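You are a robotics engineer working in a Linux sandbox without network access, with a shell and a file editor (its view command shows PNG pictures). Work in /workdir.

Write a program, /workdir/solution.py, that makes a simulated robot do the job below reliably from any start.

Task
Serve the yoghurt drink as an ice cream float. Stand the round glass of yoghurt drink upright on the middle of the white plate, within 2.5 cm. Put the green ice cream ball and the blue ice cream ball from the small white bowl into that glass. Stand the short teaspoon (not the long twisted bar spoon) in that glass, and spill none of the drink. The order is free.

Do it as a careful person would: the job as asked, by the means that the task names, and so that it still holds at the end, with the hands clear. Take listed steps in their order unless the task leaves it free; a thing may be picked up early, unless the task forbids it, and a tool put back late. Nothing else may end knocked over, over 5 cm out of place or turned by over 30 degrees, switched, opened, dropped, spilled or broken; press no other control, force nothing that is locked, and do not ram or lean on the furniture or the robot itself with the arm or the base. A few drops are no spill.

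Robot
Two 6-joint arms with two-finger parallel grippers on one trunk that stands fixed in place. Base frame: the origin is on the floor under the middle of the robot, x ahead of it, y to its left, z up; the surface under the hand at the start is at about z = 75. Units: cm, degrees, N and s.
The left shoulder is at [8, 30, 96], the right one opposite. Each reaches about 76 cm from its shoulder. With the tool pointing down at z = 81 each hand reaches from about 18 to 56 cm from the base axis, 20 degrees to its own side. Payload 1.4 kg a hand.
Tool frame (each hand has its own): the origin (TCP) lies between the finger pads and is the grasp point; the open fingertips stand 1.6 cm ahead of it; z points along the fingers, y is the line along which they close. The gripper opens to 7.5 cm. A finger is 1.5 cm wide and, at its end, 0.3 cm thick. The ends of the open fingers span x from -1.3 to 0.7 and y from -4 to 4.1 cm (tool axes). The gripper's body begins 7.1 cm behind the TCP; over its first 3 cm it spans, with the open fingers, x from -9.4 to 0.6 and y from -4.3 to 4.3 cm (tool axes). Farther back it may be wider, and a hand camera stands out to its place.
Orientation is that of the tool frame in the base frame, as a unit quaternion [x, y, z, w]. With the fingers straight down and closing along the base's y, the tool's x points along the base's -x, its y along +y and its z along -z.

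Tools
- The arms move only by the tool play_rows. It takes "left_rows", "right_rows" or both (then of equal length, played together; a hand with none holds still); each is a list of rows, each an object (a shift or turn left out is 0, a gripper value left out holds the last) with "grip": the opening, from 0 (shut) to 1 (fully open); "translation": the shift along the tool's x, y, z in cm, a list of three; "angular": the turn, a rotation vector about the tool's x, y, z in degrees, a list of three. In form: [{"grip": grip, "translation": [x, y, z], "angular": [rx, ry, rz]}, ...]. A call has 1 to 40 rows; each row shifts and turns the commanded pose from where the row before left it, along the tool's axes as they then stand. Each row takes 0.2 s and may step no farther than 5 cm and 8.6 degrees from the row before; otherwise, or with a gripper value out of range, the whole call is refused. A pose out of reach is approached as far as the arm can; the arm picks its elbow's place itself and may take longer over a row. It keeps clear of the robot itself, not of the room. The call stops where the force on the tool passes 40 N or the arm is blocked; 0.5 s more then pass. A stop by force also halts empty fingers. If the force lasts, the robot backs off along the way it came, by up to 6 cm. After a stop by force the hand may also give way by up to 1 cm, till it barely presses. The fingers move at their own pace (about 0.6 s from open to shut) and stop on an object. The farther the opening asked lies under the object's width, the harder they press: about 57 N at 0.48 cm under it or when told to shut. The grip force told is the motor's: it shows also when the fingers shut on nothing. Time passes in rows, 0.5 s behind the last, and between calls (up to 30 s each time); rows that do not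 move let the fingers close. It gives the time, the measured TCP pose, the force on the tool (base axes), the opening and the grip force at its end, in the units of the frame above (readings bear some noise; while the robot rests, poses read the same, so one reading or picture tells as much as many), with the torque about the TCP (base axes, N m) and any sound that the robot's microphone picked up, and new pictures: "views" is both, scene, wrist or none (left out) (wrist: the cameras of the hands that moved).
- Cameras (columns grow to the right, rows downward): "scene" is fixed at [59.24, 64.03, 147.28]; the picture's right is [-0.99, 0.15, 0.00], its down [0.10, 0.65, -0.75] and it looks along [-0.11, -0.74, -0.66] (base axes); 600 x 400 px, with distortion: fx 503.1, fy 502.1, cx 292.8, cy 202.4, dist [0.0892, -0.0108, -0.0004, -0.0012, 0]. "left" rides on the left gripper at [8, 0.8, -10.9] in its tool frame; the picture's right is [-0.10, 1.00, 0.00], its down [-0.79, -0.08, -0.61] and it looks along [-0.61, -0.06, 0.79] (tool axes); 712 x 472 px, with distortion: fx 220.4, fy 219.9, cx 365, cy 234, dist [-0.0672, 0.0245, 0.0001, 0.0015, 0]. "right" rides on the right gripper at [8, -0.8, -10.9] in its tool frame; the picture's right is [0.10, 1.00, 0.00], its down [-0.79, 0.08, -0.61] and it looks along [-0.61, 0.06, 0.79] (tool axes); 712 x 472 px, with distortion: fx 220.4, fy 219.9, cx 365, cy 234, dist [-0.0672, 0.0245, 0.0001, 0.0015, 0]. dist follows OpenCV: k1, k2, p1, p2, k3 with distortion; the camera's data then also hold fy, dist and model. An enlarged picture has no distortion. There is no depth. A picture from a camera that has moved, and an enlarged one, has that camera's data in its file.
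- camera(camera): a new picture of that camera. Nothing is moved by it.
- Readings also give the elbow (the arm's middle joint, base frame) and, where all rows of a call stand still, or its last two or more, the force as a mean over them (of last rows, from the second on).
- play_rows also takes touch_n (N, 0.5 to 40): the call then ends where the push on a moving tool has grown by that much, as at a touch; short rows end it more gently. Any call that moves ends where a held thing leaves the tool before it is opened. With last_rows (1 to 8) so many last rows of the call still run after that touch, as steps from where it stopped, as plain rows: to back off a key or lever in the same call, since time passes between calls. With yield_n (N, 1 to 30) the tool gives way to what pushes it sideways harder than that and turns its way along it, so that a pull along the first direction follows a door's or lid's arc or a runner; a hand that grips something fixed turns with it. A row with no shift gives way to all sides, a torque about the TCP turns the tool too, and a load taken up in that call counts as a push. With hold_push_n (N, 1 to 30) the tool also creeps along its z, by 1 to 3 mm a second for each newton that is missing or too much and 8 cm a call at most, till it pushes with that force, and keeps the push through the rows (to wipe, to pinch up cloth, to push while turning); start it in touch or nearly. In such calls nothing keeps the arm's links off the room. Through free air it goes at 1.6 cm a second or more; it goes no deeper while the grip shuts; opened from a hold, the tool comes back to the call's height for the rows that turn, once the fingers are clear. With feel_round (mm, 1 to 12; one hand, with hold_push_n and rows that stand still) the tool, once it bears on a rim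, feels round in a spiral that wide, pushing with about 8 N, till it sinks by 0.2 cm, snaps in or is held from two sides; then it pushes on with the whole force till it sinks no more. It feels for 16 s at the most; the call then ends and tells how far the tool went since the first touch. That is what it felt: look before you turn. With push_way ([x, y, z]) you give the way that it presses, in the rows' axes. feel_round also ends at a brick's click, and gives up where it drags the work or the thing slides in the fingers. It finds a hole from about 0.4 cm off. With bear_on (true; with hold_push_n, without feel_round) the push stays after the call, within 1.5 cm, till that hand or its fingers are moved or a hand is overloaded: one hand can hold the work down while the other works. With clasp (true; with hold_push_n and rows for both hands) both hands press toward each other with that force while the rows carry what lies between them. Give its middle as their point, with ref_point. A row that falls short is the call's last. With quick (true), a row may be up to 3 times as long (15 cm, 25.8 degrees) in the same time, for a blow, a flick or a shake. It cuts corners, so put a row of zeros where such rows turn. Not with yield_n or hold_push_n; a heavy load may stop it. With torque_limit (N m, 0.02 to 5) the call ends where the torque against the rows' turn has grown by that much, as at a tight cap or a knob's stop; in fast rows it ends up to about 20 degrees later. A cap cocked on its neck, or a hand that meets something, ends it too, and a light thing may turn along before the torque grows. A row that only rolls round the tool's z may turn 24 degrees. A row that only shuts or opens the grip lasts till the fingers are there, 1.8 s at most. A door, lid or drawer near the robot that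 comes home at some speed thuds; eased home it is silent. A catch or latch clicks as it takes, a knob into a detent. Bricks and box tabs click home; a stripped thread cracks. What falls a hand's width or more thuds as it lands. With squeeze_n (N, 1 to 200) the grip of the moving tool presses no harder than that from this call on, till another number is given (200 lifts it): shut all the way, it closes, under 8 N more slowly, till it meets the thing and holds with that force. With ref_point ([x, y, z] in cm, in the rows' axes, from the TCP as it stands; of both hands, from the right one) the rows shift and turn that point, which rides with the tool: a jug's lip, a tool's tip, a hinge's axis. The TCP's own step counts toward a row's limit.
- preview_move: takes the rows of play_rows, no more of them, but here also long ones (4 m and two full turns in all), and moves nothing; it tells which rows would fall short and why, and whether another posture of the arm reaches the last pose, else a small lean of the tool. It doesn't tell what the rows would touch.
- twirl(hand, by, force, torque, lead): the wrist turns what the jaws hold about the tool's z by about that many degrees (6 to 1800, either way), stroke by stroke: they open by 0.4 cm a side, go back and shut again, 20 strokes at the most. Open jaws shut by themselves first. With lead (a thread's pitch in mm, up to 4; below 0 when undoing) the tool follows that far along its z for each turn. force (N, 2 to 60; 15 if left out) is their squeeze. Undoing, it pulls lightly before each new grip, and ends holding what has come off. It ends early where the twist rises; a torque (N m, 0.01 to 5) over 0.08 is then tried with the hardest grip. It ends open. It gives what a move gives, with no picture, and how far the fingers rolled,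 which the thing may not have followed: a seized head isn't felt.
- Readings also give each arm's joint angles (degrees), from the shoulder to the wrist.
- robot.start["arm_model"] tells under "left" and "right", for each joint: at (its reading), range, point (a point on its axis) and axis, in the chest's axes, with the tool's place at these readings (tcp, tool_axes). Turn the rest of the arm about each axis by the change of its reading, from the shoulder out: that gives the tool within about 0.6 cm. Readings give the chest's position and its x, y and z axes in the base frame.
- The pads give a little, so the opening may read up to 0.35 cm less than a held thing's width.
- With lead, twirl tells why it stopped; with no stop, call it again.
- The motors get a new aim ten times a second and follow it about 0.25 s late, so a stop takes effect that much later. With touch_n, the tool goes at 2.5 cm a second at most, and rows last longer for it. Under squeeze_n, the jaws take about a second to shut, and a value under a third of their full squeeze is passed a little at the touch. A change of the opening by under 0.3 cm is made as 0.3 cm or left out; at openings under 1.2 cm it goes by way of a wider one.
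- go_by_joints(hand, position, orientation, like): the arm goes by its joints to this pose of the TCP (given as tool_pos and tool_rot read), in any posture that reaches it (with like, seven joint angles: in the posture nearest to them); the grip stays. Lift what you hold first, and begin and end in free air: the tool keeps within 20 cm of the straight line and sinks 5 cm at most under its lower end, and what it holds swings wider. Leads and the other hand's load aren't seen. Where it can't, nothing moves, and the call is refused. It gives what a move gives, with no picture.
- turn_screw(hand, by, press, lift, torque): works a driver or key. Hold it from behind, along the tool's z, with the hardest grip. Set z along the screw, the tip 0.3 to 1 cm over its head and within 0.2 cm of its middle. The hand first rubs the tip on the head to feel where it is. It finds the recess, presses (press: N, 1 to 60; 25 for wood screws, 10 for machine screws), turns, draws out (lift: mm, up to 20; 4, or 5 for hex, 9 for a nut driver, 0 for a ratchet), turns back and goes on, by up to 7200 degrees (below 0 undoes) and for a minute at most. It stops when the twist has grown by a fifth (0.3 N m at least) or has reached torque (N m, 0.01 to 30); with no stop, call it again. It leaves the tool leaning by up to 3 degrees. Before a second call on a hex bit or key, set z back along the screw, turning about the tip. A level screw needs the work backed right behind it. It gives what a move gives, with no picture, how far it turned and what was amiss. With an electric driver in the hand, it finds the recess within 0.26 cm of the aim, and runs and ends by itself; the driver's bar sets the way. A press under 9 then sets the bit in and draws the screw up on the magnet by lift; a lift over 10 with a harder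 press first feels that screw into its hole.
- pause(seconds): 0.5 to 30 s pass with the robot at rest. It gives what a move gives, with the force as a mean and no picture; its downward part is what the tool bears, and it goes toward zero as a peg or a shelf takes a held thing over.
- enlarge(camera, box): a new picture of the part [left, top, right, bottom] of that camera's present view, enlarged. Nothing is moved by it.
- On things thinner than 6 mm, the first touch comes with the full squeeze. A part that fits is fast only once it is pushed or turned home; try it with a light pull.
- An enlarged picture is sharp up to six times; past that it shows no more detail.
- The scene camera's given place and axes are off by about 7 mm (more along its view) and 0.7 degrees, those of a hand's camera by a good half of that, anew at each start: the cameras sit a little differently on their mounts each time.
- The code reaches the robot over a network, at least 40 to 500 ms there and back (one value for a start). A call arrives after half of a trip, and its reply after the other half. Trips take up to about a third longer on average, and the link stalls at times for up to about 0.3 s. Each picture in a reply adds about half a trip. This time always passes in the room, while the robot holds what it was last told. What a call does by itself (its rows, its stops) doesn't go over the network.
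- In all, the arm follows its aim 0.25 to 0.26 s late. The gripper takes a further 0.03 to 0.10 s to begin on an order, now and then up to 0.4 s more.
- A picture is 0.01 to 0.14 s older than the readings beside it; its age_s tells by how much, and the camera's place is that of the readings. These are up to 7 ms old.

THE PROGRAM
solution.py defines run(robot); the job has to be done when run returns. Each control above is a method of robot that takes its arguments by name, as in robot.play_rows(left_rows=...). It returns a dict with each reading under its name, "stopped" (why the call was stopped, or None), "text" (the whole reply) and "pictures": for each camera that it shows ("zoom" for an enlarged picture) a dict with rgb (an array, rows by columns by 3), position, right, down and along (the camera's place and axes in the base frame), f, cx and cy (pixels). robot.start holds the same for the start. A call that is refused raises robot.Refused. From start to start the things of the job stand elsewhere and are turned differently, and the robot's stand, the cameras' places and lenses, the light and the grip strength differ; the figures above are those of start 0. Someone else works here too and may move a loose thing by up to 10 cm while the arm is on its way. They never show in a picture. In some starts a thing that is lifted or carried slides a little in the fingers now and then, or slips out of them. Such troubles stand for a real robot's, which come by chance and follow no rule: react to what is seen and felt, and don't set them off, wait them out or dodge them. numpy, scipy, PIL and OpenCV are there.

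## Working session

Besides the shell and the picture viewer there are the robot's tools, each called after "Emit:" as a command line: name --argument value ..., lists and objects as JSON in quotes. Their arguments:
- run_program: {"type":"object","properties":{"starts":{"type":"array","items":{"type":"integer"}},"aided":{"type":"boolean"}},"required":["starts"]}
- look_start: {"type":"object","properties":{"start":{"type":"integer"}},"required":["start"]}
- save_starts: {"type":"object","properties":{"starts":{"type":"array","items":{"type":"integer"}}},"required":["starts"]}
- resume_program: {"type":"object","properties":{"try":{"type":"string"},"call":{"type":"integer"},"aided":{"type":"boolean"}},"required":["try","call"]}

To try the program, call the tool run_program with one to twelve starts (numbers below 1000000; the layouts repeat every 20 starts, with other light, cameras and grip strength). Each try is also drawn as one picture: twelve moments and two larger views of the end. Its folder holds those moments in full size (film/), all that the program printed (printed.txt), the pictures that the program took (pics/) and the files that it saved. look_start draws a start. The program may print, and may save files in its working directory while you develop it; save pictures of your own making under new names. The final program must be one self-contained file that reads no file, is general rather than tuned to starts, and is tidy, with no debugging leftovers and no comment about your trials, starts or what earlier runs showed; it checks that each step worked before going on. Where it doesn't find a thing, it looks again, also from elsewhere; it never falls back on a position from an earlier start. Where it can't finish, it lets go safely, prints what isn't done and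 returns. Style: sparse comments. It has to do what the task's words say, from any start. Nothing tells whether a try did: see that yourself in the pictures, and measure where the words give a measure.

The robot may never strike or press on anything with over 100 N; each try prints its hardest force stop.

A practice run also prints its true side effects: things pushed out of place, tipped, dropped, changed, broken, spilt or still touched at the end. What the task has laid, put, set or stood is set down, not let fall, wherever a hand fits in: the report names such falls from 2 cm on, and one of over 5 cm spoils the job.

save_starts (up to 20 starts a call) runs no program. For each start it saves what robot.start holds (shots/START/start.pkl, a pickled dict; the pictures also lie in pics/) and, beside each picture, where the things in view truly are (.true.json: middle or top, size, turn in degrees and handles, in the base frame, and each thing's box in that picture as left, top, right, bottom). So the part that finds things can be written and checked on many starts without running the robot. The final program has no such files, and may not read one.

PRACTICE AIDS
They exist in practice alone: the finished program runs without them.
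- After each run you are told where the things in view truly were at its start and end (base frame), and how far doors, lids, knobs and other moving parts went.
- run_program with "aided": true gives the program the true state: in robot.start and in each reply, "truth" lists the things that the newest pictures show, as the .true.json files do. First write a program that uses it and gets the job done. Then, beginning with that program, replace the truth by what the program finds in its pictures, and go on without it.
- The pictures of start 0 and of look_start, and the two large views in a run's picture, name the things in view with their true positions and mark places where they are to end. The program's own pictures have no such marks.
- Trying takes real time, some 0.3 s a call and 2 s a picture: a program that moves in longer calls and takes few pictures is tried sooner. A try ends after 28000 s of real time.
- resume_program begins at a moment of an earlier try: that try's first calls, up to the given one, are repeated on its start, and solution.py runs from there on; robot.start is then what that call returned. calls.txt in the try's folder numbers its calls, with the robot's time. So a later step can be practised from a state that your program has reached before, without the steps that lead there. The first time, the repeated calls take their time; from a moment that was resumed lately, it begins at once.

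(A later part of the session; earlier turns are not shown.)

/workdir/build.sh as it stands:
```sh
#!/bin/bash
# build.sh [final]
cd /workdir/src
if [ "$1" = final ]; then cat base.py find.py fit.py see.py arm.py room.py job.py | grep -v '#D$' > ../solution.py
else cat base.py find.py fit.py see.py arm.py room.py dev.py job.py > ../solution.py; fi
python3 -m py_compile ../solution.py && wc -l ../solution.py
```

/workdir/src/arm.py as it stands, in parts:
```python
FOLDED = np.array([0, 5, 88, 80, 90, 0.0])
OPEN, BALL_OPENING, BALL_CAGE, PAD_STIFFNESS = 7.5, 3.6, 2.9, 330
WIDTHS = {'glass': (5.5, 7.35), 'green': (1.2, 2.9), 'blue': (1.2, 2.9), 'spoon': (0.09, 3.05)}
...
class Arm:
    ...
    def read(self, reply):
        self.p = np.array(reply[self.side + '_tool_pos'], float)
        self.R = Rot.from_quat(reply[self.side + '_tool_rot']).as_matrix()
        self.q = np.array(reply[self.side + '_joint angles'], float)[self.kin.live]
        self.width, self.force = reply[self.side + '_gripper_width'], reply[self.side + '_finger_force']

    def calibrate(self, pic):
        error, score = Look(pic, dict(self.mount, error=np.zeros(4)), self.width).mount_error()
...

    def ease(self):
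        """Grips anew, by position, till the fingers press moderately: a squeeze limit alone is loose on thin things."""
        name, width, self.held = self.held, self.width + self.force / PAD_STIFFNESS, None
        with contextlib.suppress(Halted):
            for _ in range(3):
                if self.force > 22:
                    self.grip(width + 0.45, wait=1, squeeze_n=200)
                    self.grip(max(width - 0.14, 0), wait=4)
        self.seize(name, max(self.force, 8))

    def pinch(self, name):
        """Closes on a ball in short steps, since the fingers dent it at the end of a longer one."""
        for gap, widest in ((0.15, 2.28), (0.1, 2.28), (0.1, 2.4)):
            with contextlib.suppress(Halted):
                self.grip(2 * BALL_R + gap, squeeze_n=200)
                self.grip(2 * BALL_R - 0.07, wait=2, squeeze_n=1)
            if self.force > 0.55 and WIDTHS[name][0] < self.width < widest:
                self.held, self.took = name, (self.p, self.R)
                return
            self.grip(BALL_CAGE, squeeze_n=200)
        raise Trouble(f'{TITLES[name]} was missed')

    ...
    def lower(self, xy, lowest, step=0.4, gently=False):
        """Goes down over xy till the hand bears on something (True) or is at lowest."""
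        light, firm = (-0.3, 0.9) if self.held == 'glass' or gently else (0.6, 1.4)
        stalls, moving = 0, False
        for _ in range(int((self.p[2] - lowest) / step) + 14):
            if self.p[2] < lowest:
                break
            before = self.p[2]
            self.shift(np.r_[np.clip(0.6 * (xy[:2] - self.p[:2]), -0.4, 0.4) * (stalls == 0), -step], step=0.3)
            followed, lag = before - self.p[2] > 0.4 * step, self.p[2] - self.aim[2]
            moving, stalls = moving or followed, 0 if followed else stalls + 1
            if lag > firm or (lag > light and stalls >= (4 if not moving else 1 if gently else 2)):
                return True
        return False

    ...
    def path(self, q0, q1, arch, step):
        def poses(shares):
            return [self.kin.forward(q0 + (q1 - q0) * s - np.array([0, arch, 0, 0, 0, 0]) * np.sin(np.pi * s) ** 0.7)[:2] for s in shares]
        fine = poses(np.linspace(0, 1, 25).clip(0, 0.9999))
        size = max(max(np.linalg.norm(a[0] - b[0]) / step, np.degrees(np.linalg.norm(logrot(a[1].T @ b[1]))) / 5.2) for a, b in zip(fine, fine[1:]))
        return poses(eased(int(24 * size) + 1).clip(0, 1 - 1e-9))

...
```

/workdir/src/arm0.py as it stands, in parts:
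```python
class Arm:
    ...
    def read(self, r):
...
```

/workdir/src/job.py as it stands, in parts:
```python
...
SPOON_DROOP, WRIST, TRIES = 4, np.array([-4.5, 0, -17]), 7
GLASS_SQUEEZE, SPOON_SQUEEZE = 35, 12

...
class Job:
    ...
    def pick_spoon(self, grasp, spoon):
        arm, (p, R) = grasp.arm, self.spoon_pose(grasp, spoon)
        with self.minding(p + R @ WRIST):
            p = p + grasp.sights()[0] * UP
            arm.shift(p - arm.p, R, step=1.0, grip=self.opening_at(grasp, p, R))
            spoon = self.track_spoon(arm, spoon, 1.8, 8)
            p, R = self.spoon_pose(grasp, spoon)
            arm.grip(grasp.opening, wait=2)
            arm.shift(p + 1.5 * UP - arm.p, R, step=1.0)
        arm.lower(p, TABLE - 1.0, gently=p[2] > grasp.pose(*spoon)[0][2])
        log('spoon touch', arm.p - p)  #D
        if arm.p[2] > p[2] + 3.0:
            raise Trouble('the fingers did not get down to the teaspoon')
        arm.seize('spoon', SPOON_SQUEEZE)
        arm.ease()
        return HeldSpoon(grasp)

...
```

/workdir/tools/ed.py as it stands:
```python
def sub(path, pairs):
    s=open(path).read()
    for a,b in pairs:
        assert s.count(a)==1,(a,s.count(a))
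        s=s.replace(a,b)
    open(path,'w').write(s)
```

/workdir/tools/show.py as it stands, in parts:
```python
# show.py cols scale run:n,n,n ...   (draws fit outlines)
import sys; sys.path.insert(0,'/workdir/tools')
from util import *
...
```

View /workdir/runs/051_start148/film.png

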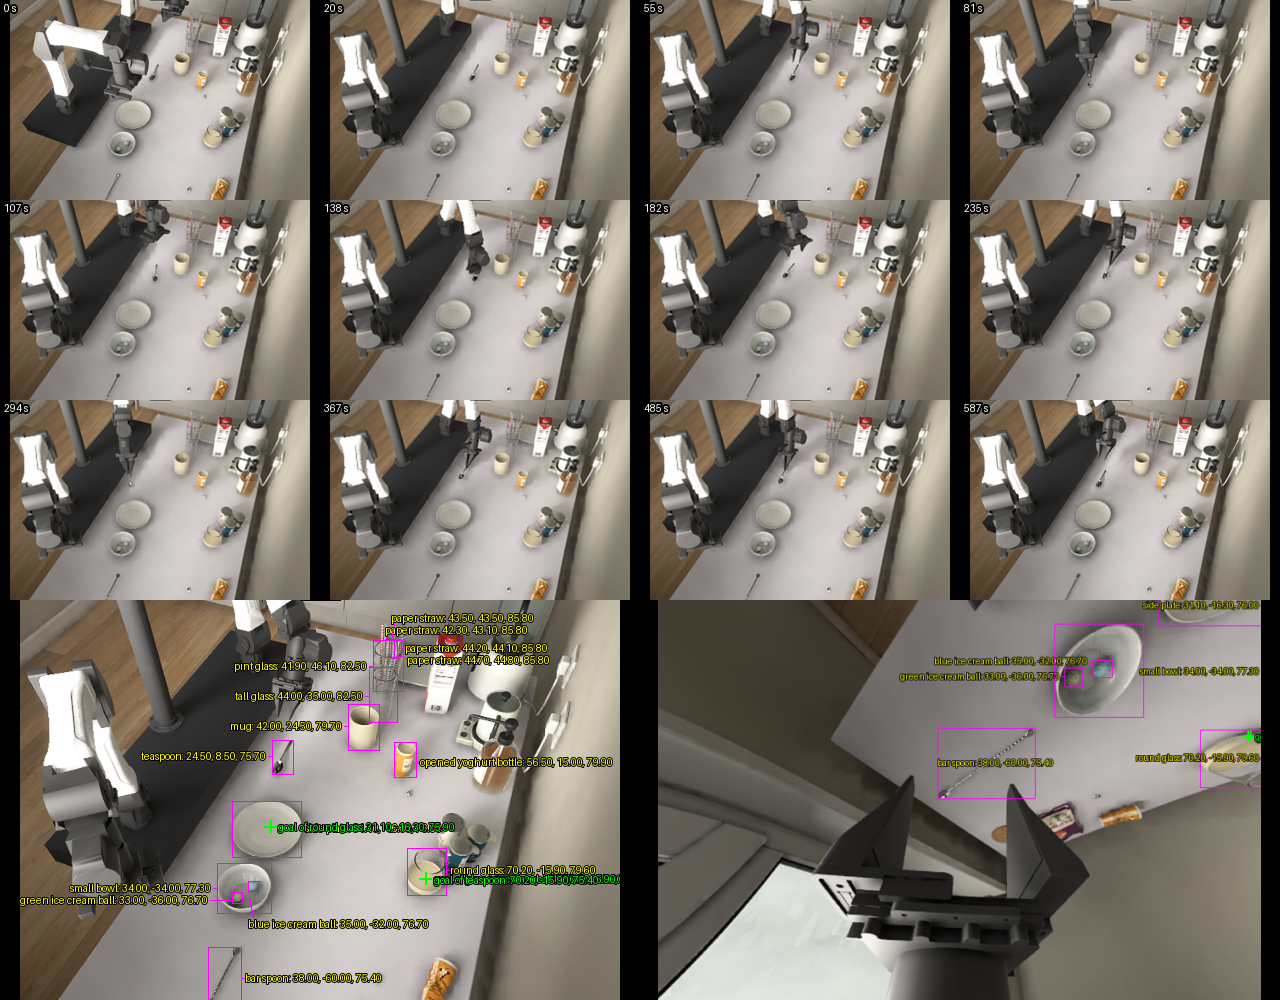

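```bash
cd /workdir && python3 - <<'E'
import glob,re,numpy as np
pat=re.compile(r'\s+\. (\d+) (\w) n=(\d+) p=\[(.*?)\] lag=\[(.*?)\].* F=\[(.*?)\] w=([\d.-]+) ([\d.-]+) (.*)')
free=[]
for f in sorted(glob.glob('/workdir/runs/051*/moves.txt')):
    L=open(f).read().split('\n'); out=[]
    for i,l in enumerate(L):
        if 'spoon touch' in l:
            s=[]
            for x in L[i+1:i+10]:
                m=pat.match(x)
                if not m or int(m.group(3)) not in (2,5,6) or float(m.group(4).split()[2])>78: break
                if m.group(3)!='2': s.append(f"{float(m.group(8)):.0f}"+('e' if float(m.group(7))<0.4 else ''))
            out.append('>'.join(s))
    print(f.split('/')[-2],out)
for f in sorted(glob.glob('/workdir/runs/0[45]*/moves.txt')):
    prev=None
    for x in open(f):
        m=pat.match(x)
        if not m: continue
        z=float(m.group(4).split()[2])
        if prev is not None and m.group(3) in '12' and prev-z>0.25 and z>78.5: free.append(float(m.group(6).split(',')[2]))
        prev=z
print(len(free),np.percentile(free,[1,50,90,99,100]))
E
```

```text
051_start136 ['8>7', '50>50', '23>7>6', '19>18', '11>11', '36>36', '50>50', '33>34>35>36>36', '26>26', '33>34']
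051_start141 ['11>12', '36>36', '59>59', '10>11', '25>25', '44>45>47>44>44', '59>59', '46>4>47', '37>8>8']
051_start144 ['37>42>8>7', '35>35', '57>57', '41>7>8', '37>40>40>41>41', '16e', '11>11', '31>46>47>47>47', '31>31']
051_start145 ['42>6>6', '43>15>15', '53e', '34>35>0>12e', '21>21', '22>22', '34>34', '53>53']
051_start146 ['30>30', '52>52', '34>6>6', '17>16', '36>37', '52>52', '38>7>6', '35>39>38>39>39', '38>38>39>40>40']
051_start147 ['12>12', '38>6>6', '39>39>16>16', '50e>50e', '11>11', '23>9>8', '39>8>8', '36>35']
051_start148 ['9>8', '28>43>42>44>45', '25>26', '40>43>39>42>42', '54>54', '0', '36>40>40>40>41', '43>21>21', '0']
051_start150 ['12>12', '23>22', '42>37>38>40>40', '50>50', '34>7>7', '38>7>7', '36>39>39>40>39', '50>50']
595 [-2.018  1.3    2.4    3.312  4.4  ]
```

```bash
cd /workdir && cat > /tmp/e.py <<'E'
import sys,re; sys.path.insert(0,'/workdir/tools')
from ed import sub
s=open('/workdir/src/arm.py').read()
i,j=s.index('    def ease(self):'),s.index('    def pinch(self')
open('/workdir/src/arm.py','w').write(s[:i]+s[j:])
sub('/workdir/src/arm.py',[
("OPEN, BALL_OPENING, BALL_CAGE, PAD_STIFFNESS = 7.5, 3.6, 2.9, 330","OPEN, BALL_OPENING, BALL_CAGE = 7.5, 3.6, 2.9"),
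("""reply[self.side + '_finger_force']
""","""reply[self.side + '_finger_force']
        self.push = reply[self.side + '_wrist_force'][2]
"""),
("if lag > firm or (lag > light and","if lag > firm or self.push > 9 or (lag > light and"),
])
sub('/workdir/src/job.py',[
("GLASS_SQUEEZE, SPOON_SQUEEZE = 35, 12","GLASS_SQUEEZE, SPOON_SQUEEZE = 35, 25"),
("        arm.ease()\n",""),
])
E
python3 /tmp/e.py && grep -n "ease\b\|PAD_ST" src/{arm,job}.py | grep -v release; ./build.sh
```

```text
1773 ../solution.py
```

Emit:
run_program --starts '[148,149,150,151,152,153,154,155,156,157]' --aided true

```text
start 148: the program ran to its end; ended at 325 s after 173 calls; force stops 0; side effects: none; picture: runs/052_start148/film.png
truly, at the start (base frame, cm): round glass middle [70.2, -15.9, 79.6], turned -90.0 degrees; side plate middle [31.1, -16.3, 76.0], turned 92.0 degrees; green ice cream ball middle [33.0, -36.0, 76.7], turned -90.0 degrees; blue ice cream ball middle [35.0, -32.0, 76.7], turned -90.0 degrees; teaspoon middle [29.4, 15.6, 75.7], turned -85.0 degrees; paper straw middle [42.3, 43.1, 85.8], turned -84.0 degrees; paper straw middle [43.5, 43.5, 85.8], turned -50.0 degrees; paper straw middle [44.2, 44.1, 85.8], turned -37.0 degrees; paper straw middle [39.5, 48.0, 85.8], turned 145.0 degrees; tall glass middle [44.0, 35.0, 82.5], turned -90.0 degrees; paper straw middle [44.7, 44.8, 85.8], turned -26.0 degrees; paper straw middle [40.2, 48.6, 85.8], turned 134.0 degrees; mug middle [42.0, 24.5, 79.7], turned 110.0 degrees; paper straw middle [45.0, 45.7, 85.8], turned -14.0 degrees; small bowl middle [34.0, -34.0, 77.3], turned -90.0 degrees; paper straw middle [44.8, 47.1, 85.8], turned 15.0 degrees
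truly, at the end (base frame, cm): round glass middle [31.2, -16.3, 80.2], turned -56.0 degrees; side plate middle [31.1, -16.3, 76.0], turned 92.0 degrees; green ice cream ball middle [29.2, -14.8, 78.6], turned 87.0 degrees; blue ice cream ball middle [33.6, -17.1, 78.6], turned -66.0 degrees; teaspoon middle [31.7, -17.0, 82.0], turned 107.0 degrees; glass top [31.2, -16.3, 76.0], turned -56.0 degrees; paper straw middle [39.5, 48.0, 85.8], turned 145.0 degrees; paper straw middle [40.2, 48.6, 85.8], turned 134.0 degrees; paper straw middle [42.3, 43.1, 85.8], turned -84.0 degrees; paper straw middle [44.2, 48.2, 85.8], turned 48.0 degrees; paper straw middle [43.5, 43.5, 85.8], turned -50.0 degrees; paper straw middle [44.2, 44.1, 85.8], turned -37.0 degrees; paper straw middle [44.7, 44.8, 85.8], turned -26.0 degrees; paper straw middle [45.0, 45.7, 85.8], turned -14.0 degrees; pint glass middle [41.9, 46.1, 82.5], turned -90.0 degrees; small bowl middle [34.0, -34.0, 77.3], turned -90.0 degrees
truly, parts that move: kitchen scale tare button slides from 0 (shut) to 2 (open) mm: -0 at the start, -0 to -0 on the way, -0 at the end
trying again: the glass was missed
[173 325s] spent {'play_rows': (131, 510), 'camera': (41, 60), 'enlarge': (1, 3)} 648

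start 149: the program ran to its end; ended at 440 s after 213 calls; force stops 0; side effects: none; picture: runs/052_start149/film.png
truly, at the start (base frame, cm): round glass middle [71.5, 34.9, 79.6], turned -45.0 degrees; side plate middle [46.5, 14.2, 76.0], turned -161.0 degrees; green ice cream ball middle [59.4, -5.7, 76.7], turned -45.0 degrees; blue ice cream ball middle [58.0, -1.4, 76.7], turned -45.0 degrees; teaspoon middle [24.7, 15.3, 75.7], turned -130.0 degrees; glass top [71.5, 34.9, 75.4], turned -45.0 degrees; mug middle [23.0, 43.5, 79.7], turned 155.0 degrees; opened yoghurt bottle middle [40.0, 47.0, 79.9], turned 125.0 degrees; small bowl middle [58.7, -3.5, 77.3], turned -45.0 degrees; tall glass middle [17.0, 52.3, 82.5], turned -45.0 degrees; foil lid of the white yoghurt bottle middle [65.0, 45.2, 84.6]
truly, at the end (base frame, cm): round glass middle [46.2, 14.4, 80.2], turned -72.0 degrees; side plate middle [46.5, 14.2, 76.0], turned -161.0 degrees; blue ice cream ball middle [48.1, 15.9, 78.6], turned -73.0 degrees; teaspoon middle [47.1, 14.5, 82.1], turned 151.0 degrees; opened yoghurt bottle middle [40.0, 47.0, 79.9], turned 125.0 degrees; crumpled foil lid middle [47.3, 44.8, 75.3], turned 7.0 degrees; vanilla syrup bottle middle [52.3, 65.8, 83.8], turned -45.0 degrees
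truly, parts that move: syrup pump slides from 0 (shut) to 13 (open) mm: -0 at the start, -0 to -0 on the way, -0 at the end; cold key of the frother slides from 0 (shut) to 2 (open) mm: -0 at the start, -0 to -0 on the way, -0 at the end; hot key of the frother slides from 0 (shut) to 2 (open) mm: -0 at the start, -0 to -0 on the way, -0 at the end; blender speed dial turns from 0 (shut) to 120 (open) degrees: 0 at the start, 0 to 0 on the way, 0 at the end
trying again: the teaspoon is not where it was
[213 440s] spent {'play_rows': (157, 653), 'camera': (55, 107), 'enlarge': (1, 2)} 935

start 150: the program ran to its end; ended at 413 s after 206 calls; force stops 0; side effects: none; picture: runs/052_start150/film.png
truly, at the start (base frame, cm): round glass middle [70.2, 4.1, 79.6], turned -90.0 degrees; side plate middle [25.4, 2.5, 76.0], turned 179.0 degrees; green ice cream ball middle [33.0, -16.0, 76.7], turned -90.0 degrees; blue ice cream ball middle [35.0, -12.0, 76.7], turned -90.0 degrees; teaspoon middle [44.6, 27.1, 75.7], turned 165.0 degrees; glass top [70.2, 4.1, 75.4], turned -90.0 degrees; small bowl middle [34.0, -14.0, 77.3], turned -90.0 degrees; mug middle [42.0, 44.5, 79.7], turned 110.0 degrees; bar spoon middle [38.0, -40.0, 75.4], turned -90.0 degrees
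truly, at the end (base frame, cm): round glass middle [24.6, 2.5, 80.2], turned -157.0 degrees; side plate middle [25.4, 2.5, 76.0], turned 179.0 degrees; blue ice cream ball middle [26.2, 0.9, 78.6], turned -69.0 degrees; teaspoon middle [24.5, 1.7, 82.0], turned 95.0 degrees; bar spoon middle [38.0, -40.0, 75.4], turned -90.0 degrees; window handle middle [9.6, -69.9, 128.7], turned to 0.0 degrees (shut 0.0, open 90.0); opened yoghurt bottle middle [56.5, 35.0, 79.9], turned 80.0 degrees
truly, parts that move: window handle turns from 0 (shut) to 90 (open) degrees: 0 at the start, 0 to 0 on the way, 0 at the end; kitchen scale tare button slides from 0 (shut) to 2 (open) mm: -0 at the start, -0 to -0 on the way, -0 at the end; syrup pump slides from 0 (shut) to 13 (open) mm: -0 at the start, -0 to -0 on the way, -0 at the end; cold key of the frother slides from 0 (shut) to 2 (open) mm: -0 at the start, -0 to -0 on the way, -0 at the end
[206 413s] spent {'play_rows': (157, 605), 'camera': (48, 87), 'enlarge': (1, 3)} 818

start 151: the program ran to its end; ended at 935 s after 584 calls; force stops 1, the hardest at 40 N; side effects: none; picture: runs/052_start151/film.png
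truly, at the start (base frame, cm): round glass middle [70.2, -10.9, 79.6], turned -90.0 degrees; side plate middle [34.0, -10.0, 76.0], turned -90.0 degrees; green ice cream ball middle [33.0, -31.0, 76.7], turned -90.0 degrees; blue ice cream ball middle [35.0, -27.0, 76.7], turned -90.0 degrees; teaspoon middle [21.8, -1.6, 75.7], turned -85.0 degrees; small bowl middle [34.0, -29.0, 77.3], turned -90.0 degrees; mug middle [42.0, 29.5, 79.7], turned 110.0 degrees; paper straw middle [42.3, 48.1, 85.8], turned -84.0 degrees; tall glass middle [44.0, 40.0, 82.5], turned -90.0 degrees; paper straw middle [43.5, 48.5, 85.8], turned -50.0 degrees; paper straw middle [44.3, 49.1, 85.8], turned -37.0 degrees; paper straw middle [44.7, 49.8, 85.8], turned -26.0 degrees; paper straw middle [39.5, 53.0, 85.8], turned 145.0 degrees; paper straw middle [45.0, 50.7, 85.8], turned -14.0 degrees; paper straw middle [40.2, 53.6, 85.8], turned 134.0 degrees; paper straw middle [44.8, 52.1, 85.8], turned 15.0 degrees
truly, at the end (base frame, cm): round glass middle [70.2, -11.0, 79.6], turned -91.0 degrees; side plate middle [34.0, -10.0, 76.0], turned -90.0 degrees; green ice cream ball middle [38.1, -30.6, 76.7], turned 174.0 degrees; blue ice cream ball middle [41.2, -29.2, 76.7], turned 112.0 degrees; teaspoon middle [21.8, -1.6, 75.7], turned -85.0 degrees; glass top [70.2, -11.0, 75.4], turned -91.0 degrees; paper straw middle [39.5, 53.0, 85.8], turned 145.0 degrees; paper straw middle [40.2, 53.6, 85.8], turned 134.0 degrees; paper straw middle [42.3, 48.1, 85.8], turned -84.0 degrees; paper straw middle [43.5, 48.5, 85.8], turned -50.0 degrees; paper straw middle [44.2, 53.2, 85.8], turned 48.0 degrees; paper straw middle [44.3, 49.1, 85.8], turned -37.0 degrees; paper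 straw middle [44.7, 49.8, 85.8], turned -26.0 degrees; paper straw middle [44.8, 52.1, 85.8], turned 15.0 degrees; paper straw middle [45.0, 50.7, 85.8], turned -14.0 degrees; pint glass middle [42.0, 51.1, 82.5], turned -90.0 degrees
truly, parts that move: kitchen scale tare button slides from 0 (shut) to 2 (open) mm: -0 at the start, -0 to -0 on the way, -0 at the end
 is not there yet: a place is out of reach
the blue ball is not there yet: a place is out of reach
the blue ball is not there yet: a place is out of reach
the blue ball is not there yet: a place is out of reach
the green ball is not there yet: a place is out of reach
the green ball is not there yet: a place is out of reach
the green ball is not there yet: a place is out of reach
the blue ball is not there yet: a place is out of reach
the blue ball is not there yet: a place is out of reach
the blue ball is not there yet: a place is out of reach
the green ball is not there yet: a place is out of reach
the green ball is not there yet: a place is out of reach
the green ball is not there yet: a place is out of reach
the blue ball is not there yet: a place is out of reach
the blue ball is not there yet: a place is out of reach
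the blue ball is not there yet: a place is out of reach
the green ball is not there yet: a place is out of reach
the green ball is not there yet: a place is out of reach
the green ball is not there yet: a place is out of reach
the blue ball is not there yet: a place is out of reach
the blue ball is not there yet: a place is out of reach
the blue ball is not there yet: a place is out of reach
the green ball is not there yet: a place is out of reach
the green ball is not there yet: a place is out of reach
the green ball is not there yet: a place is out of reach
the blue ball is not there yet: a place is out of reach
the blue ball is not there yet: a place is out of reach
the blue ball is not there yet: a place is out of reach
the green ball is not there yet: a place is out of reach
the green ball is not there yet: a place is out of reach
the green ball is not there yet: a place is out of reach
the blue ball is not there yet: a place is out of reach
the blue ball is not there yet: a place is out of reach
the blue ball is not there yet: a place is out of reach
trying again: the teaspoon is out of reach
trying again: the teaspoon is out of reach
trying again: the teaspoon is out of reach
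trying again: the teaspoon is out of reach
trying again: the teaspoon is out of reach
trying again: the teaspoon is out of reach
trying again: the teaspoon is out of reach
not done: the glass is not seen on the middle of the plate
not done: the green ball is not seen in the glass
not done: the blue ball is not seen in the glass
not done: the teaspoon is not seen in the glass
[584 935s] spent {'play_rows': (465, 1193), 'camera': (118, 87), 'pause': (1, 2)} 1522

start 152: the program ran to its end; ended at 461 s after 251 calls; force stops 0; side effects: none; picture: runs/052_start152/film.png
truly, at the start (base frame, cm): round glass middle [70.2, 4.1, 79.6], turned -90.0 degrees; side plate middle [26.4, 7.6, 76.0], turned -98.0 degrees; green ice cream ball middle [33.0, -16.0, 76.7], turned -90.0 degrees; blue ice cream ball middle [35.0, -12.0, 76.7], turned -90.0 degrees; teaspoon middle [33.2, 24.2, 75.7], turned -142.0 degrees; glass top [70.2, 4.1, 75.4], turned -90.0 degrees; bar spoon middle [38.0, -40.0, 75.4], turned -90.0 degrees; small bowl middle [34.0, -14.0, 77.3], turned -90.0 degrees; crumpled foil lid middle [67.1, -21.1, 75.4], turned -88.0 degrees; sealed ice cream pouch middle [72.2, -35.0, 76.3]; coaster middle [65.5, -50.5, 75.3], turned -70.0 degrees; squeezed yoghurt bottle middle [78.2, -18.8, 76.9], turned 170.0 degrees; mug middle [42.0, 44.5, 79.7], turned 110.0 degrees
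truly, at the end (base frame, cm): round glass middle [26.5, 7.9, 80.2], turned -145.0 degrees; side plate middle [26.7, 8.2, 76.0], turned -88.0 degrees; green ice cream ball middle [26.7, 5.9, 78.6], turned -124.0 degrees; teaspoon middle [41.5, 26.2, 75.7], turned -144.0 degrees; mug middle [42.0, 44.5, 79.7], turned 110.0 degrees; bar spoon middle [38.0, -40.0, 75.4], turned -90.0 degrees; window handle middle [9.6, -69.9, 128.7], turned to 0.0 degrees (shut 0.0, open 90.0); opened yoghurt bottle middle [56.5, 35.0, 79.9], turned 80.0 degrees
truly, parts that move: window handle turns from 0 (shut) to 90 (open) degrees: 0 at the start, 0 to 0 on the way, 0 at the end; syrup pump slides from 0 (shut) to 13 (open) mm: -0 at the start, -0 to -0 on the way, -0 at the end
the blue ball is not there yet: the right hand lost its load
trying again: the teaspoon is not where it was
trying again: the teaspoon is out of reach
trying again: the teaspoon was missed
trying again: the teaspoon was missed
the teaspoon is not there yet: the left hand lost its load
the teaspoon is not there yet: the left hand lost its load
trying again: the teaspoon is out of reach
not done: the teaspoon is not seen in the glass
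[251 461s] spent {'play_rows': (189, 799), 'camera': (62, 61)} 992

start 153: the program ran to its end; ended at 316 s after 193 calls; force stops 0; side effects: none; picture: runs/052_start153/film.png
truly, at the start (base frame, cm): round glass middle [70.2, 4.1, 79.6], turned -90.0 degrees; side plate middle [33.0, 7.6, 76.0], turned 86.0 degrees; green ice cream ball middle [33.0, -16.0, 76.7], turned -90.0 degrees; blue ice cream ball middle [35.0, -12.0, 76.7], turned -90.0 degrees; teaspoon middle [38.5, 32.0, 75.7], turned 165.0 degrees; glass top [70.2, 4.1, 75.4], turned -90.0 degrees; bar spoon middle [38.0, -40.0, 75.4], turned -90.0 degrees; small bowl middle [34.0, -14.0, 77.3], turned -90.0 degrees; crumpled foil lid middle [67.1, -21.1, 75.4], turned -88.0 degrees; sealed ice cream pouch middle [72.2, -35.0, 76.3]; coaster middle [65.5, -50.5, 75.3], turned -70.0 degrees; mug middle [42.0, 44.5, 79.7], turned 110.0 degrees; opened yoghurt bottle middle [56.5, 35.0, 79.9], turned 80.0 degrees; squeezed yoghurt bottle middle [78.2, -18.8, 76.9], turned 170.0 degrees; crumpled foil lid middle [60.1, 28.2, 75.3], turned -38.0 degrees
truly, at the end (base frame, cm): round glass middle [33.0, 8.0, 80.2], turned -116.0 degrees; side plate middle [33.0, 7.6, 76.0], turned 86.0 degrees; teaspoon middle [33.9, 6.4, 82.7], turned 102.0 degrees; mug middle [42.0, 44.5, 79.7], turned 110.0 degrees; bar spoon middle [38.0, -40.0, 75.4], turned -90.0 degrees; window handle middle [9.6, -69.9, 128.7], turned to 0.0 degrees (shut 0.0, open 90.0); opened yoghurt bottle middle [56.5, 35.0, 79.9], turned 80.0 degrees
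truly, parts that move: syrup pump slides from 0 (shut) to 13 (open) mm: -0 at the start, -0 to -0 on the way, -0 at the end; window handle turns from 0 (shut) to 90 (open) degrees: 0 at the start, 0 to 0 on the way, 0 at the end; cold key of the frother slides from 0 (shut) to 2 (open) mm: -0 at the start, -0 to -0 on the way, -0 at the end; hot key of the frother slides from 0 (shut) to 2 (open) mm: -0 at the start, -0 to -0 on the way, -0 at the end
the teaspoon is not there yet: the left arm halted: stopped in row 5 (left hand): the held thing left the tool; the commanded pose is now the measured one
[193 316s] spent {'play_rows': (149, 528), 'camera': (42, 48), 'pause': (1, 2), 'enlarge': (1, 2)} 664

start 154: the program ran to its end; ended at 340 s after 168 calls; force stops 0; side effects: none; picture: runs/052_start154/film.png
truly, at the start (base frame, cm): round glass middle [70.2, -10.9, 79.6], turned -90.0 degrees; side plate middle [27.4, -4.3, 76.0], turned 16.0 degrees; green ice cream ball middle [33.0, -31.0, 76.7], turned -90.0 degrees; blue ice cream ball middle [35.0, -27.0, 76.7], turned -90.0 degrees; teaspoon middle [24.2, 15.3, 75.7], turned -152.0 degrees; glass top [70.2, -10.9, 75.4], turned -90.0 degrees; small bowl middle [34.0, -29.0, 77.3], turned -90.0 degrees; mug middle [42.0, 29.5, 79.7], turned 110.0 degrees; paper straw middle [42.3, 48.1, 85.8], turned -84.0 degrees; tall glass middle [44.0, 40.0, 82.5], turned -90.0 degrees; paper straw middle [43.5, 48.5, 85.8], turned -50.0 degrees; paper straw middle [44.3, 49.1, 85.8], turned -37.0 degrees; paper straw middle [44.7, 49.8, 85.8], turned -26.0 degrees; paper straw middle [39.5, 53.0, 85.8], turned 145.0 degrees; paper straw middle [45.0, 50.7, 85.8], turned -14.0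 degrees; paper straw middle [40.2, 53.6, 85.8], turned 134.0 degrees
truly, at the end (base frame, cm): round glass middle [27.7, -4.4, 80.2], turned -36.0 degrees; side plate middle [27.4, -4.3, 76.0], turned 16.0 degrees; blue ice cream ball middle [27.2, -5.2, 78.6], turned -134.0 degrees; teaspoon middle [27.7, -5.2, 82.0], turned 91.0 degrees; paper straw middle [39.5, 53.0, 85.8], turned 145.0 degrees; paper straw middle [40.2, 53.6, 85.8], turned 134.0 degrees; paper straw middle [42.3, 48.1, 85.8], turned -84.0 degrees; paper straw middle [43.5, 48.5, 85.8], turned -50.0 degrees; paper straw middle [44.2, 53.2, 85.8], turned 48.0 degrees; paper straw middle [44.3, 49.1, 85.8], turned -37.0 degrees; paper straw middle [44.7, 49.8, 85.8], turned -26.0 degrees; paper straw middle [44.8, 52.1, 85.8], turned 15.0 degrees; paper straw middle [45.0, 50.7, 85.8], turned -14.0 degrees; pint glass middle [42.0, 51.1, 82.5], turned -90.0 degrees; bar spoon middle [38.0, -55.0, 75.4], turned -90.0 degrees; tall glass middle [44.0, 40.0, 82.5], turned -90.0 degrees
truly, parts that move: window handle turns from 0 (shut) to 90 (open) degrees: 0 at the start, 0 to 0 on the way, 0 at the end
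[168 340s] spent {'play_rows': (129, 560), 'camera': (38, 59), 'enlarge': (1, 2)} 702

start 155: the program ran to its end; ended at 510 s after 262 calls; force stops 0; side effects: none; picture: runs/052_start155/film.png
truly, at the start (base frame, cm): round glass middle [70.2, 4.1, 79.6], turned -90.0 degrees; side plate middle [37.6, 4.3, 76.0], turned 179.0 degrees; green ice cream ball middle [33.0, -16.0, 76.7], turned -90.0 degrees; blue ice cream ball middle [35.0, -12.0, 76.7], turned -90.0 degrees; teaspoon middle [29.4, 31.4, 75.7], turned 9.0 degrees; glass top [70.2, 4.1, 75.4], turned -90.0 degrees; small bowl middle [34.0, -14.0, 77.3], turned -90.0 degrees; mug middle [42.0, 44.5, 79.7], turned 110.0 degrees; bar spoon middle [38.0, -40.0, 75.4], turned -90.0 degrees
truly, at the end (base frame, cm): round glass middle [37.9, 4.2, 80.2], turned -106.0 degrees; side plate middle [37.6, 4.3, 76.0], turned 179.0 degrees; green ice cream ball middle [39.7, 5.1, 78.6], turned -122.0 degrees; blue ice cream ball middle [37.1, 4.8, 78.6], turned -55.0 degrees; teaspoon middle [34.0, -2.1, 77.0], turned 106.0 degrees; glass top [37.9, 4.2, 76.0], turned -106.0 degrees; paper straw middle [42.2, 63.1, 85.8], turned -84.0 degrees; paper straw middle [39.5, 68.0, 85.8], turned 145.0 degrees; paper straw middle [43.5, 63.5, 85.8], turned -50.0 degrees; paper straw middle [44.2, 64.1, 85.8], turned -37.0 degrees; tall glass middle [44.0, 55.0, 82.5], turned -90.0 degrees; paper straw middle [44.7, 64.9, 85.8], turned -26.0 degrees; mug middle [42.0, 44.5, 79.7], turned 110.0 degrees; paper straw middle [45.0, 65.7, 85.8], turned -14.0 degrees; bar spoon middle [38.0, -40.0, 75.4], turned -90.0 degrees; paper straw middle [44.8, 67.1, 85.8], turned 15.0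 degrees
truly, parts that move: syrup pump slides from 0 (shut) to 13 (open) mm: -0 at the start, -0 to -0 on the way, -0 at the end; window handle turns from 0 (shut) to 90 (open) degrees: 0 at the start, 0 to 0 on the way, 0 at the end
the glass is not there yet: the left arm halted: stopped in row 4 (left hand): the held thing left the tool; the commanded pose is now the measured one
the teaspoon is not there yet: the left arm halted: stopped in row 3 (left hand): the held thing left the tool; the commanded pose is now the measured one
trying again: the teaspoon is out of reach
trying again: the teaspoon is out of reach
trying again: the teaspoon is out of reach
trying again: the teaspoon is out of reach
trying again: the teaspoon is out of reach
trying again: the teaspoon is out of reach
not done: the teaspoon is not seen in the glass
[262 510s] spent {'play_rows': (185, 786), 'camera': (72, 84), 'pause': (2, 27), 'enlarge': (3, 7)} 1066

start 156: the program ran to its end; ended at 344 s after 210 calls; force stops 0; side effects: none; picture: runs/052_start156/film.png
truly, at the start (base frame, cm): round glass middle [70.2, -0.9, 79.6], turned -90.0 degrees; side plate middle [41.2, 2.1, 76.0], turned -13.0 degrees; green ice cream ball middle [33.0, -21.0, 76.7], turned -90.0 degrees; blue ice cream ball middle [35.0, -17.0, 76.7], turned -90.0 degrees; teaspoon middle [27.1, 23.3, 75.7], turned 58.0 degrees; glass top [70.2, -0.9, 75.4], turned -90.0 degrees; small bowl middle [34.0, -19.0, 77.3], turned -90.0 degrees; mug middle [42.0, 39.5, 79.7], turned 110.0 degrees; bar spoon middle [38.0, -45.0, 75.4], turned -90.0 degrees; opened yoghurt bottle middle [56.5, 30.0, 79.9], turned 80.0 degrees
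truly, at the end (base frame, cm): round glass middle [41.2, 2.1, 80.2], turned -71.0 degrees; side plate middle [41.2, 2.1, 76.0], turned -13.0 degrees; blue ice cream ball middle [43.0, 1.0, 78.6], turned -92.0 degrees; teaspoon middle [41.9, 1.6, 82.0], turned 146.0 degrees; paper straw middle [39.5, 63.0, 85.8], turned 145.0 degrees; paper straw middle [42.3, 58.1, 85.8], turned -84.0 degrees; paper straw middle [40.2, 63.6, 85.8], turned 134.0 degrees; paper straw middle [43.5, 58.5, 85.8], turned -50.0 degrees; paper straw middle [44.3, 59.1, 85.8], turned -37.0 degrees; paper straw middle [44.7, 59.8, 85.8], turned -26.0 degrees; paper straw middle [45.0, 60.7, 85.8], turned -14.0 degrees; paper straw middle [44.2, 63.2, 85.8], turned 48.0 degrees; paper straw middle [44.8, 62.1, 85.8], turned 15.0 degrees; pint glass middle [42.0, 61.1, 82.5], turned -90.0 degrees; tall glass middle [44.0, 50.0, 82.5], turned -90.0 degrees; bar spoon middle [38.0, -45.0, 75.4], turned -90.0 degrees
truly, parts that move: window handle turns from 0 (shut) to 90 (open) degrees: 0 at the start, 0 to 0 on the way, 0 at the end
[210 344s] spent {'play_rows': (168, 558), 'camera': (41, 44), 'enlarge': (1, 2)} 676

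start 157: the program ran to its end; ended at 349 s after 184 calls; force stops 0; side effects: none; picture: runs/052_start157/film.png
truly, at the start (base frame, cm): round glass middle [70.2, 4.1, 79.6], turned -90.0 degrees; side plate middle [31.0, 3.1, 76.0], turned 80.0 degrees; green ice cream ball middle [33.0, -16.0, 76.7], turned -90.0 degrees; blue ice cream ball middle [35.0, -12.0, 76.7], turned -90.0 degrees; teaspoon middle [31.3, 25.1, 75.7], turned -70.0 degrees; glass top [70.2, 4.1, 75.4], turned -90.0 degrees; small bowl middle [34.0, -14.0, 77.3], turned -90.0 degrees; mug middle [42.0, 44.5, 79.7], turned 110.0 degrees; bar spoon middle [38.0, -40.0, 75.4], turned -90.0 degrees
truly, at the end (base frame, cm): round glass middle [31.1, 2.8, 80.2], turned -135.0 degrees; side plate middle [31.0, 3.1, 76.0], turned 80.0 degrees; green ice cream ball middle [33.2, 3.7, 78.6], turned -77.0 degrees; blue ice cream ball middle [31.4, 1.6, 78.6], turned 170.0 degrees; teaspoon middle [31.6, 2.2, 82.1], turned 115.0 degrees; mug middle [42.0, 44.5, 79.7], turned 110.0 degrees; bar spoon middle [38.0, -40.0, 75.4], turned -90.0 degrees; opened yoghurt bottle middle [56.5, 35.0, 79.9], turned 80.0 degrees
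truly, parts that move: window handle turns from 0 (shut) to 90 (open) degrees: 0 at the start, 0 to 0 on the way, 0 at the end; kitchen scale tare button slides from 0 (shut) to 2 (open) mm: -0 at the start, -0 to -0 on the way, -0 at the end
trying again: the blue ball was missed
[184 349s] spent {'play_rows': (143, 537), 'camera': (40, 53), 'enlarge': (1, 4)} 662
```

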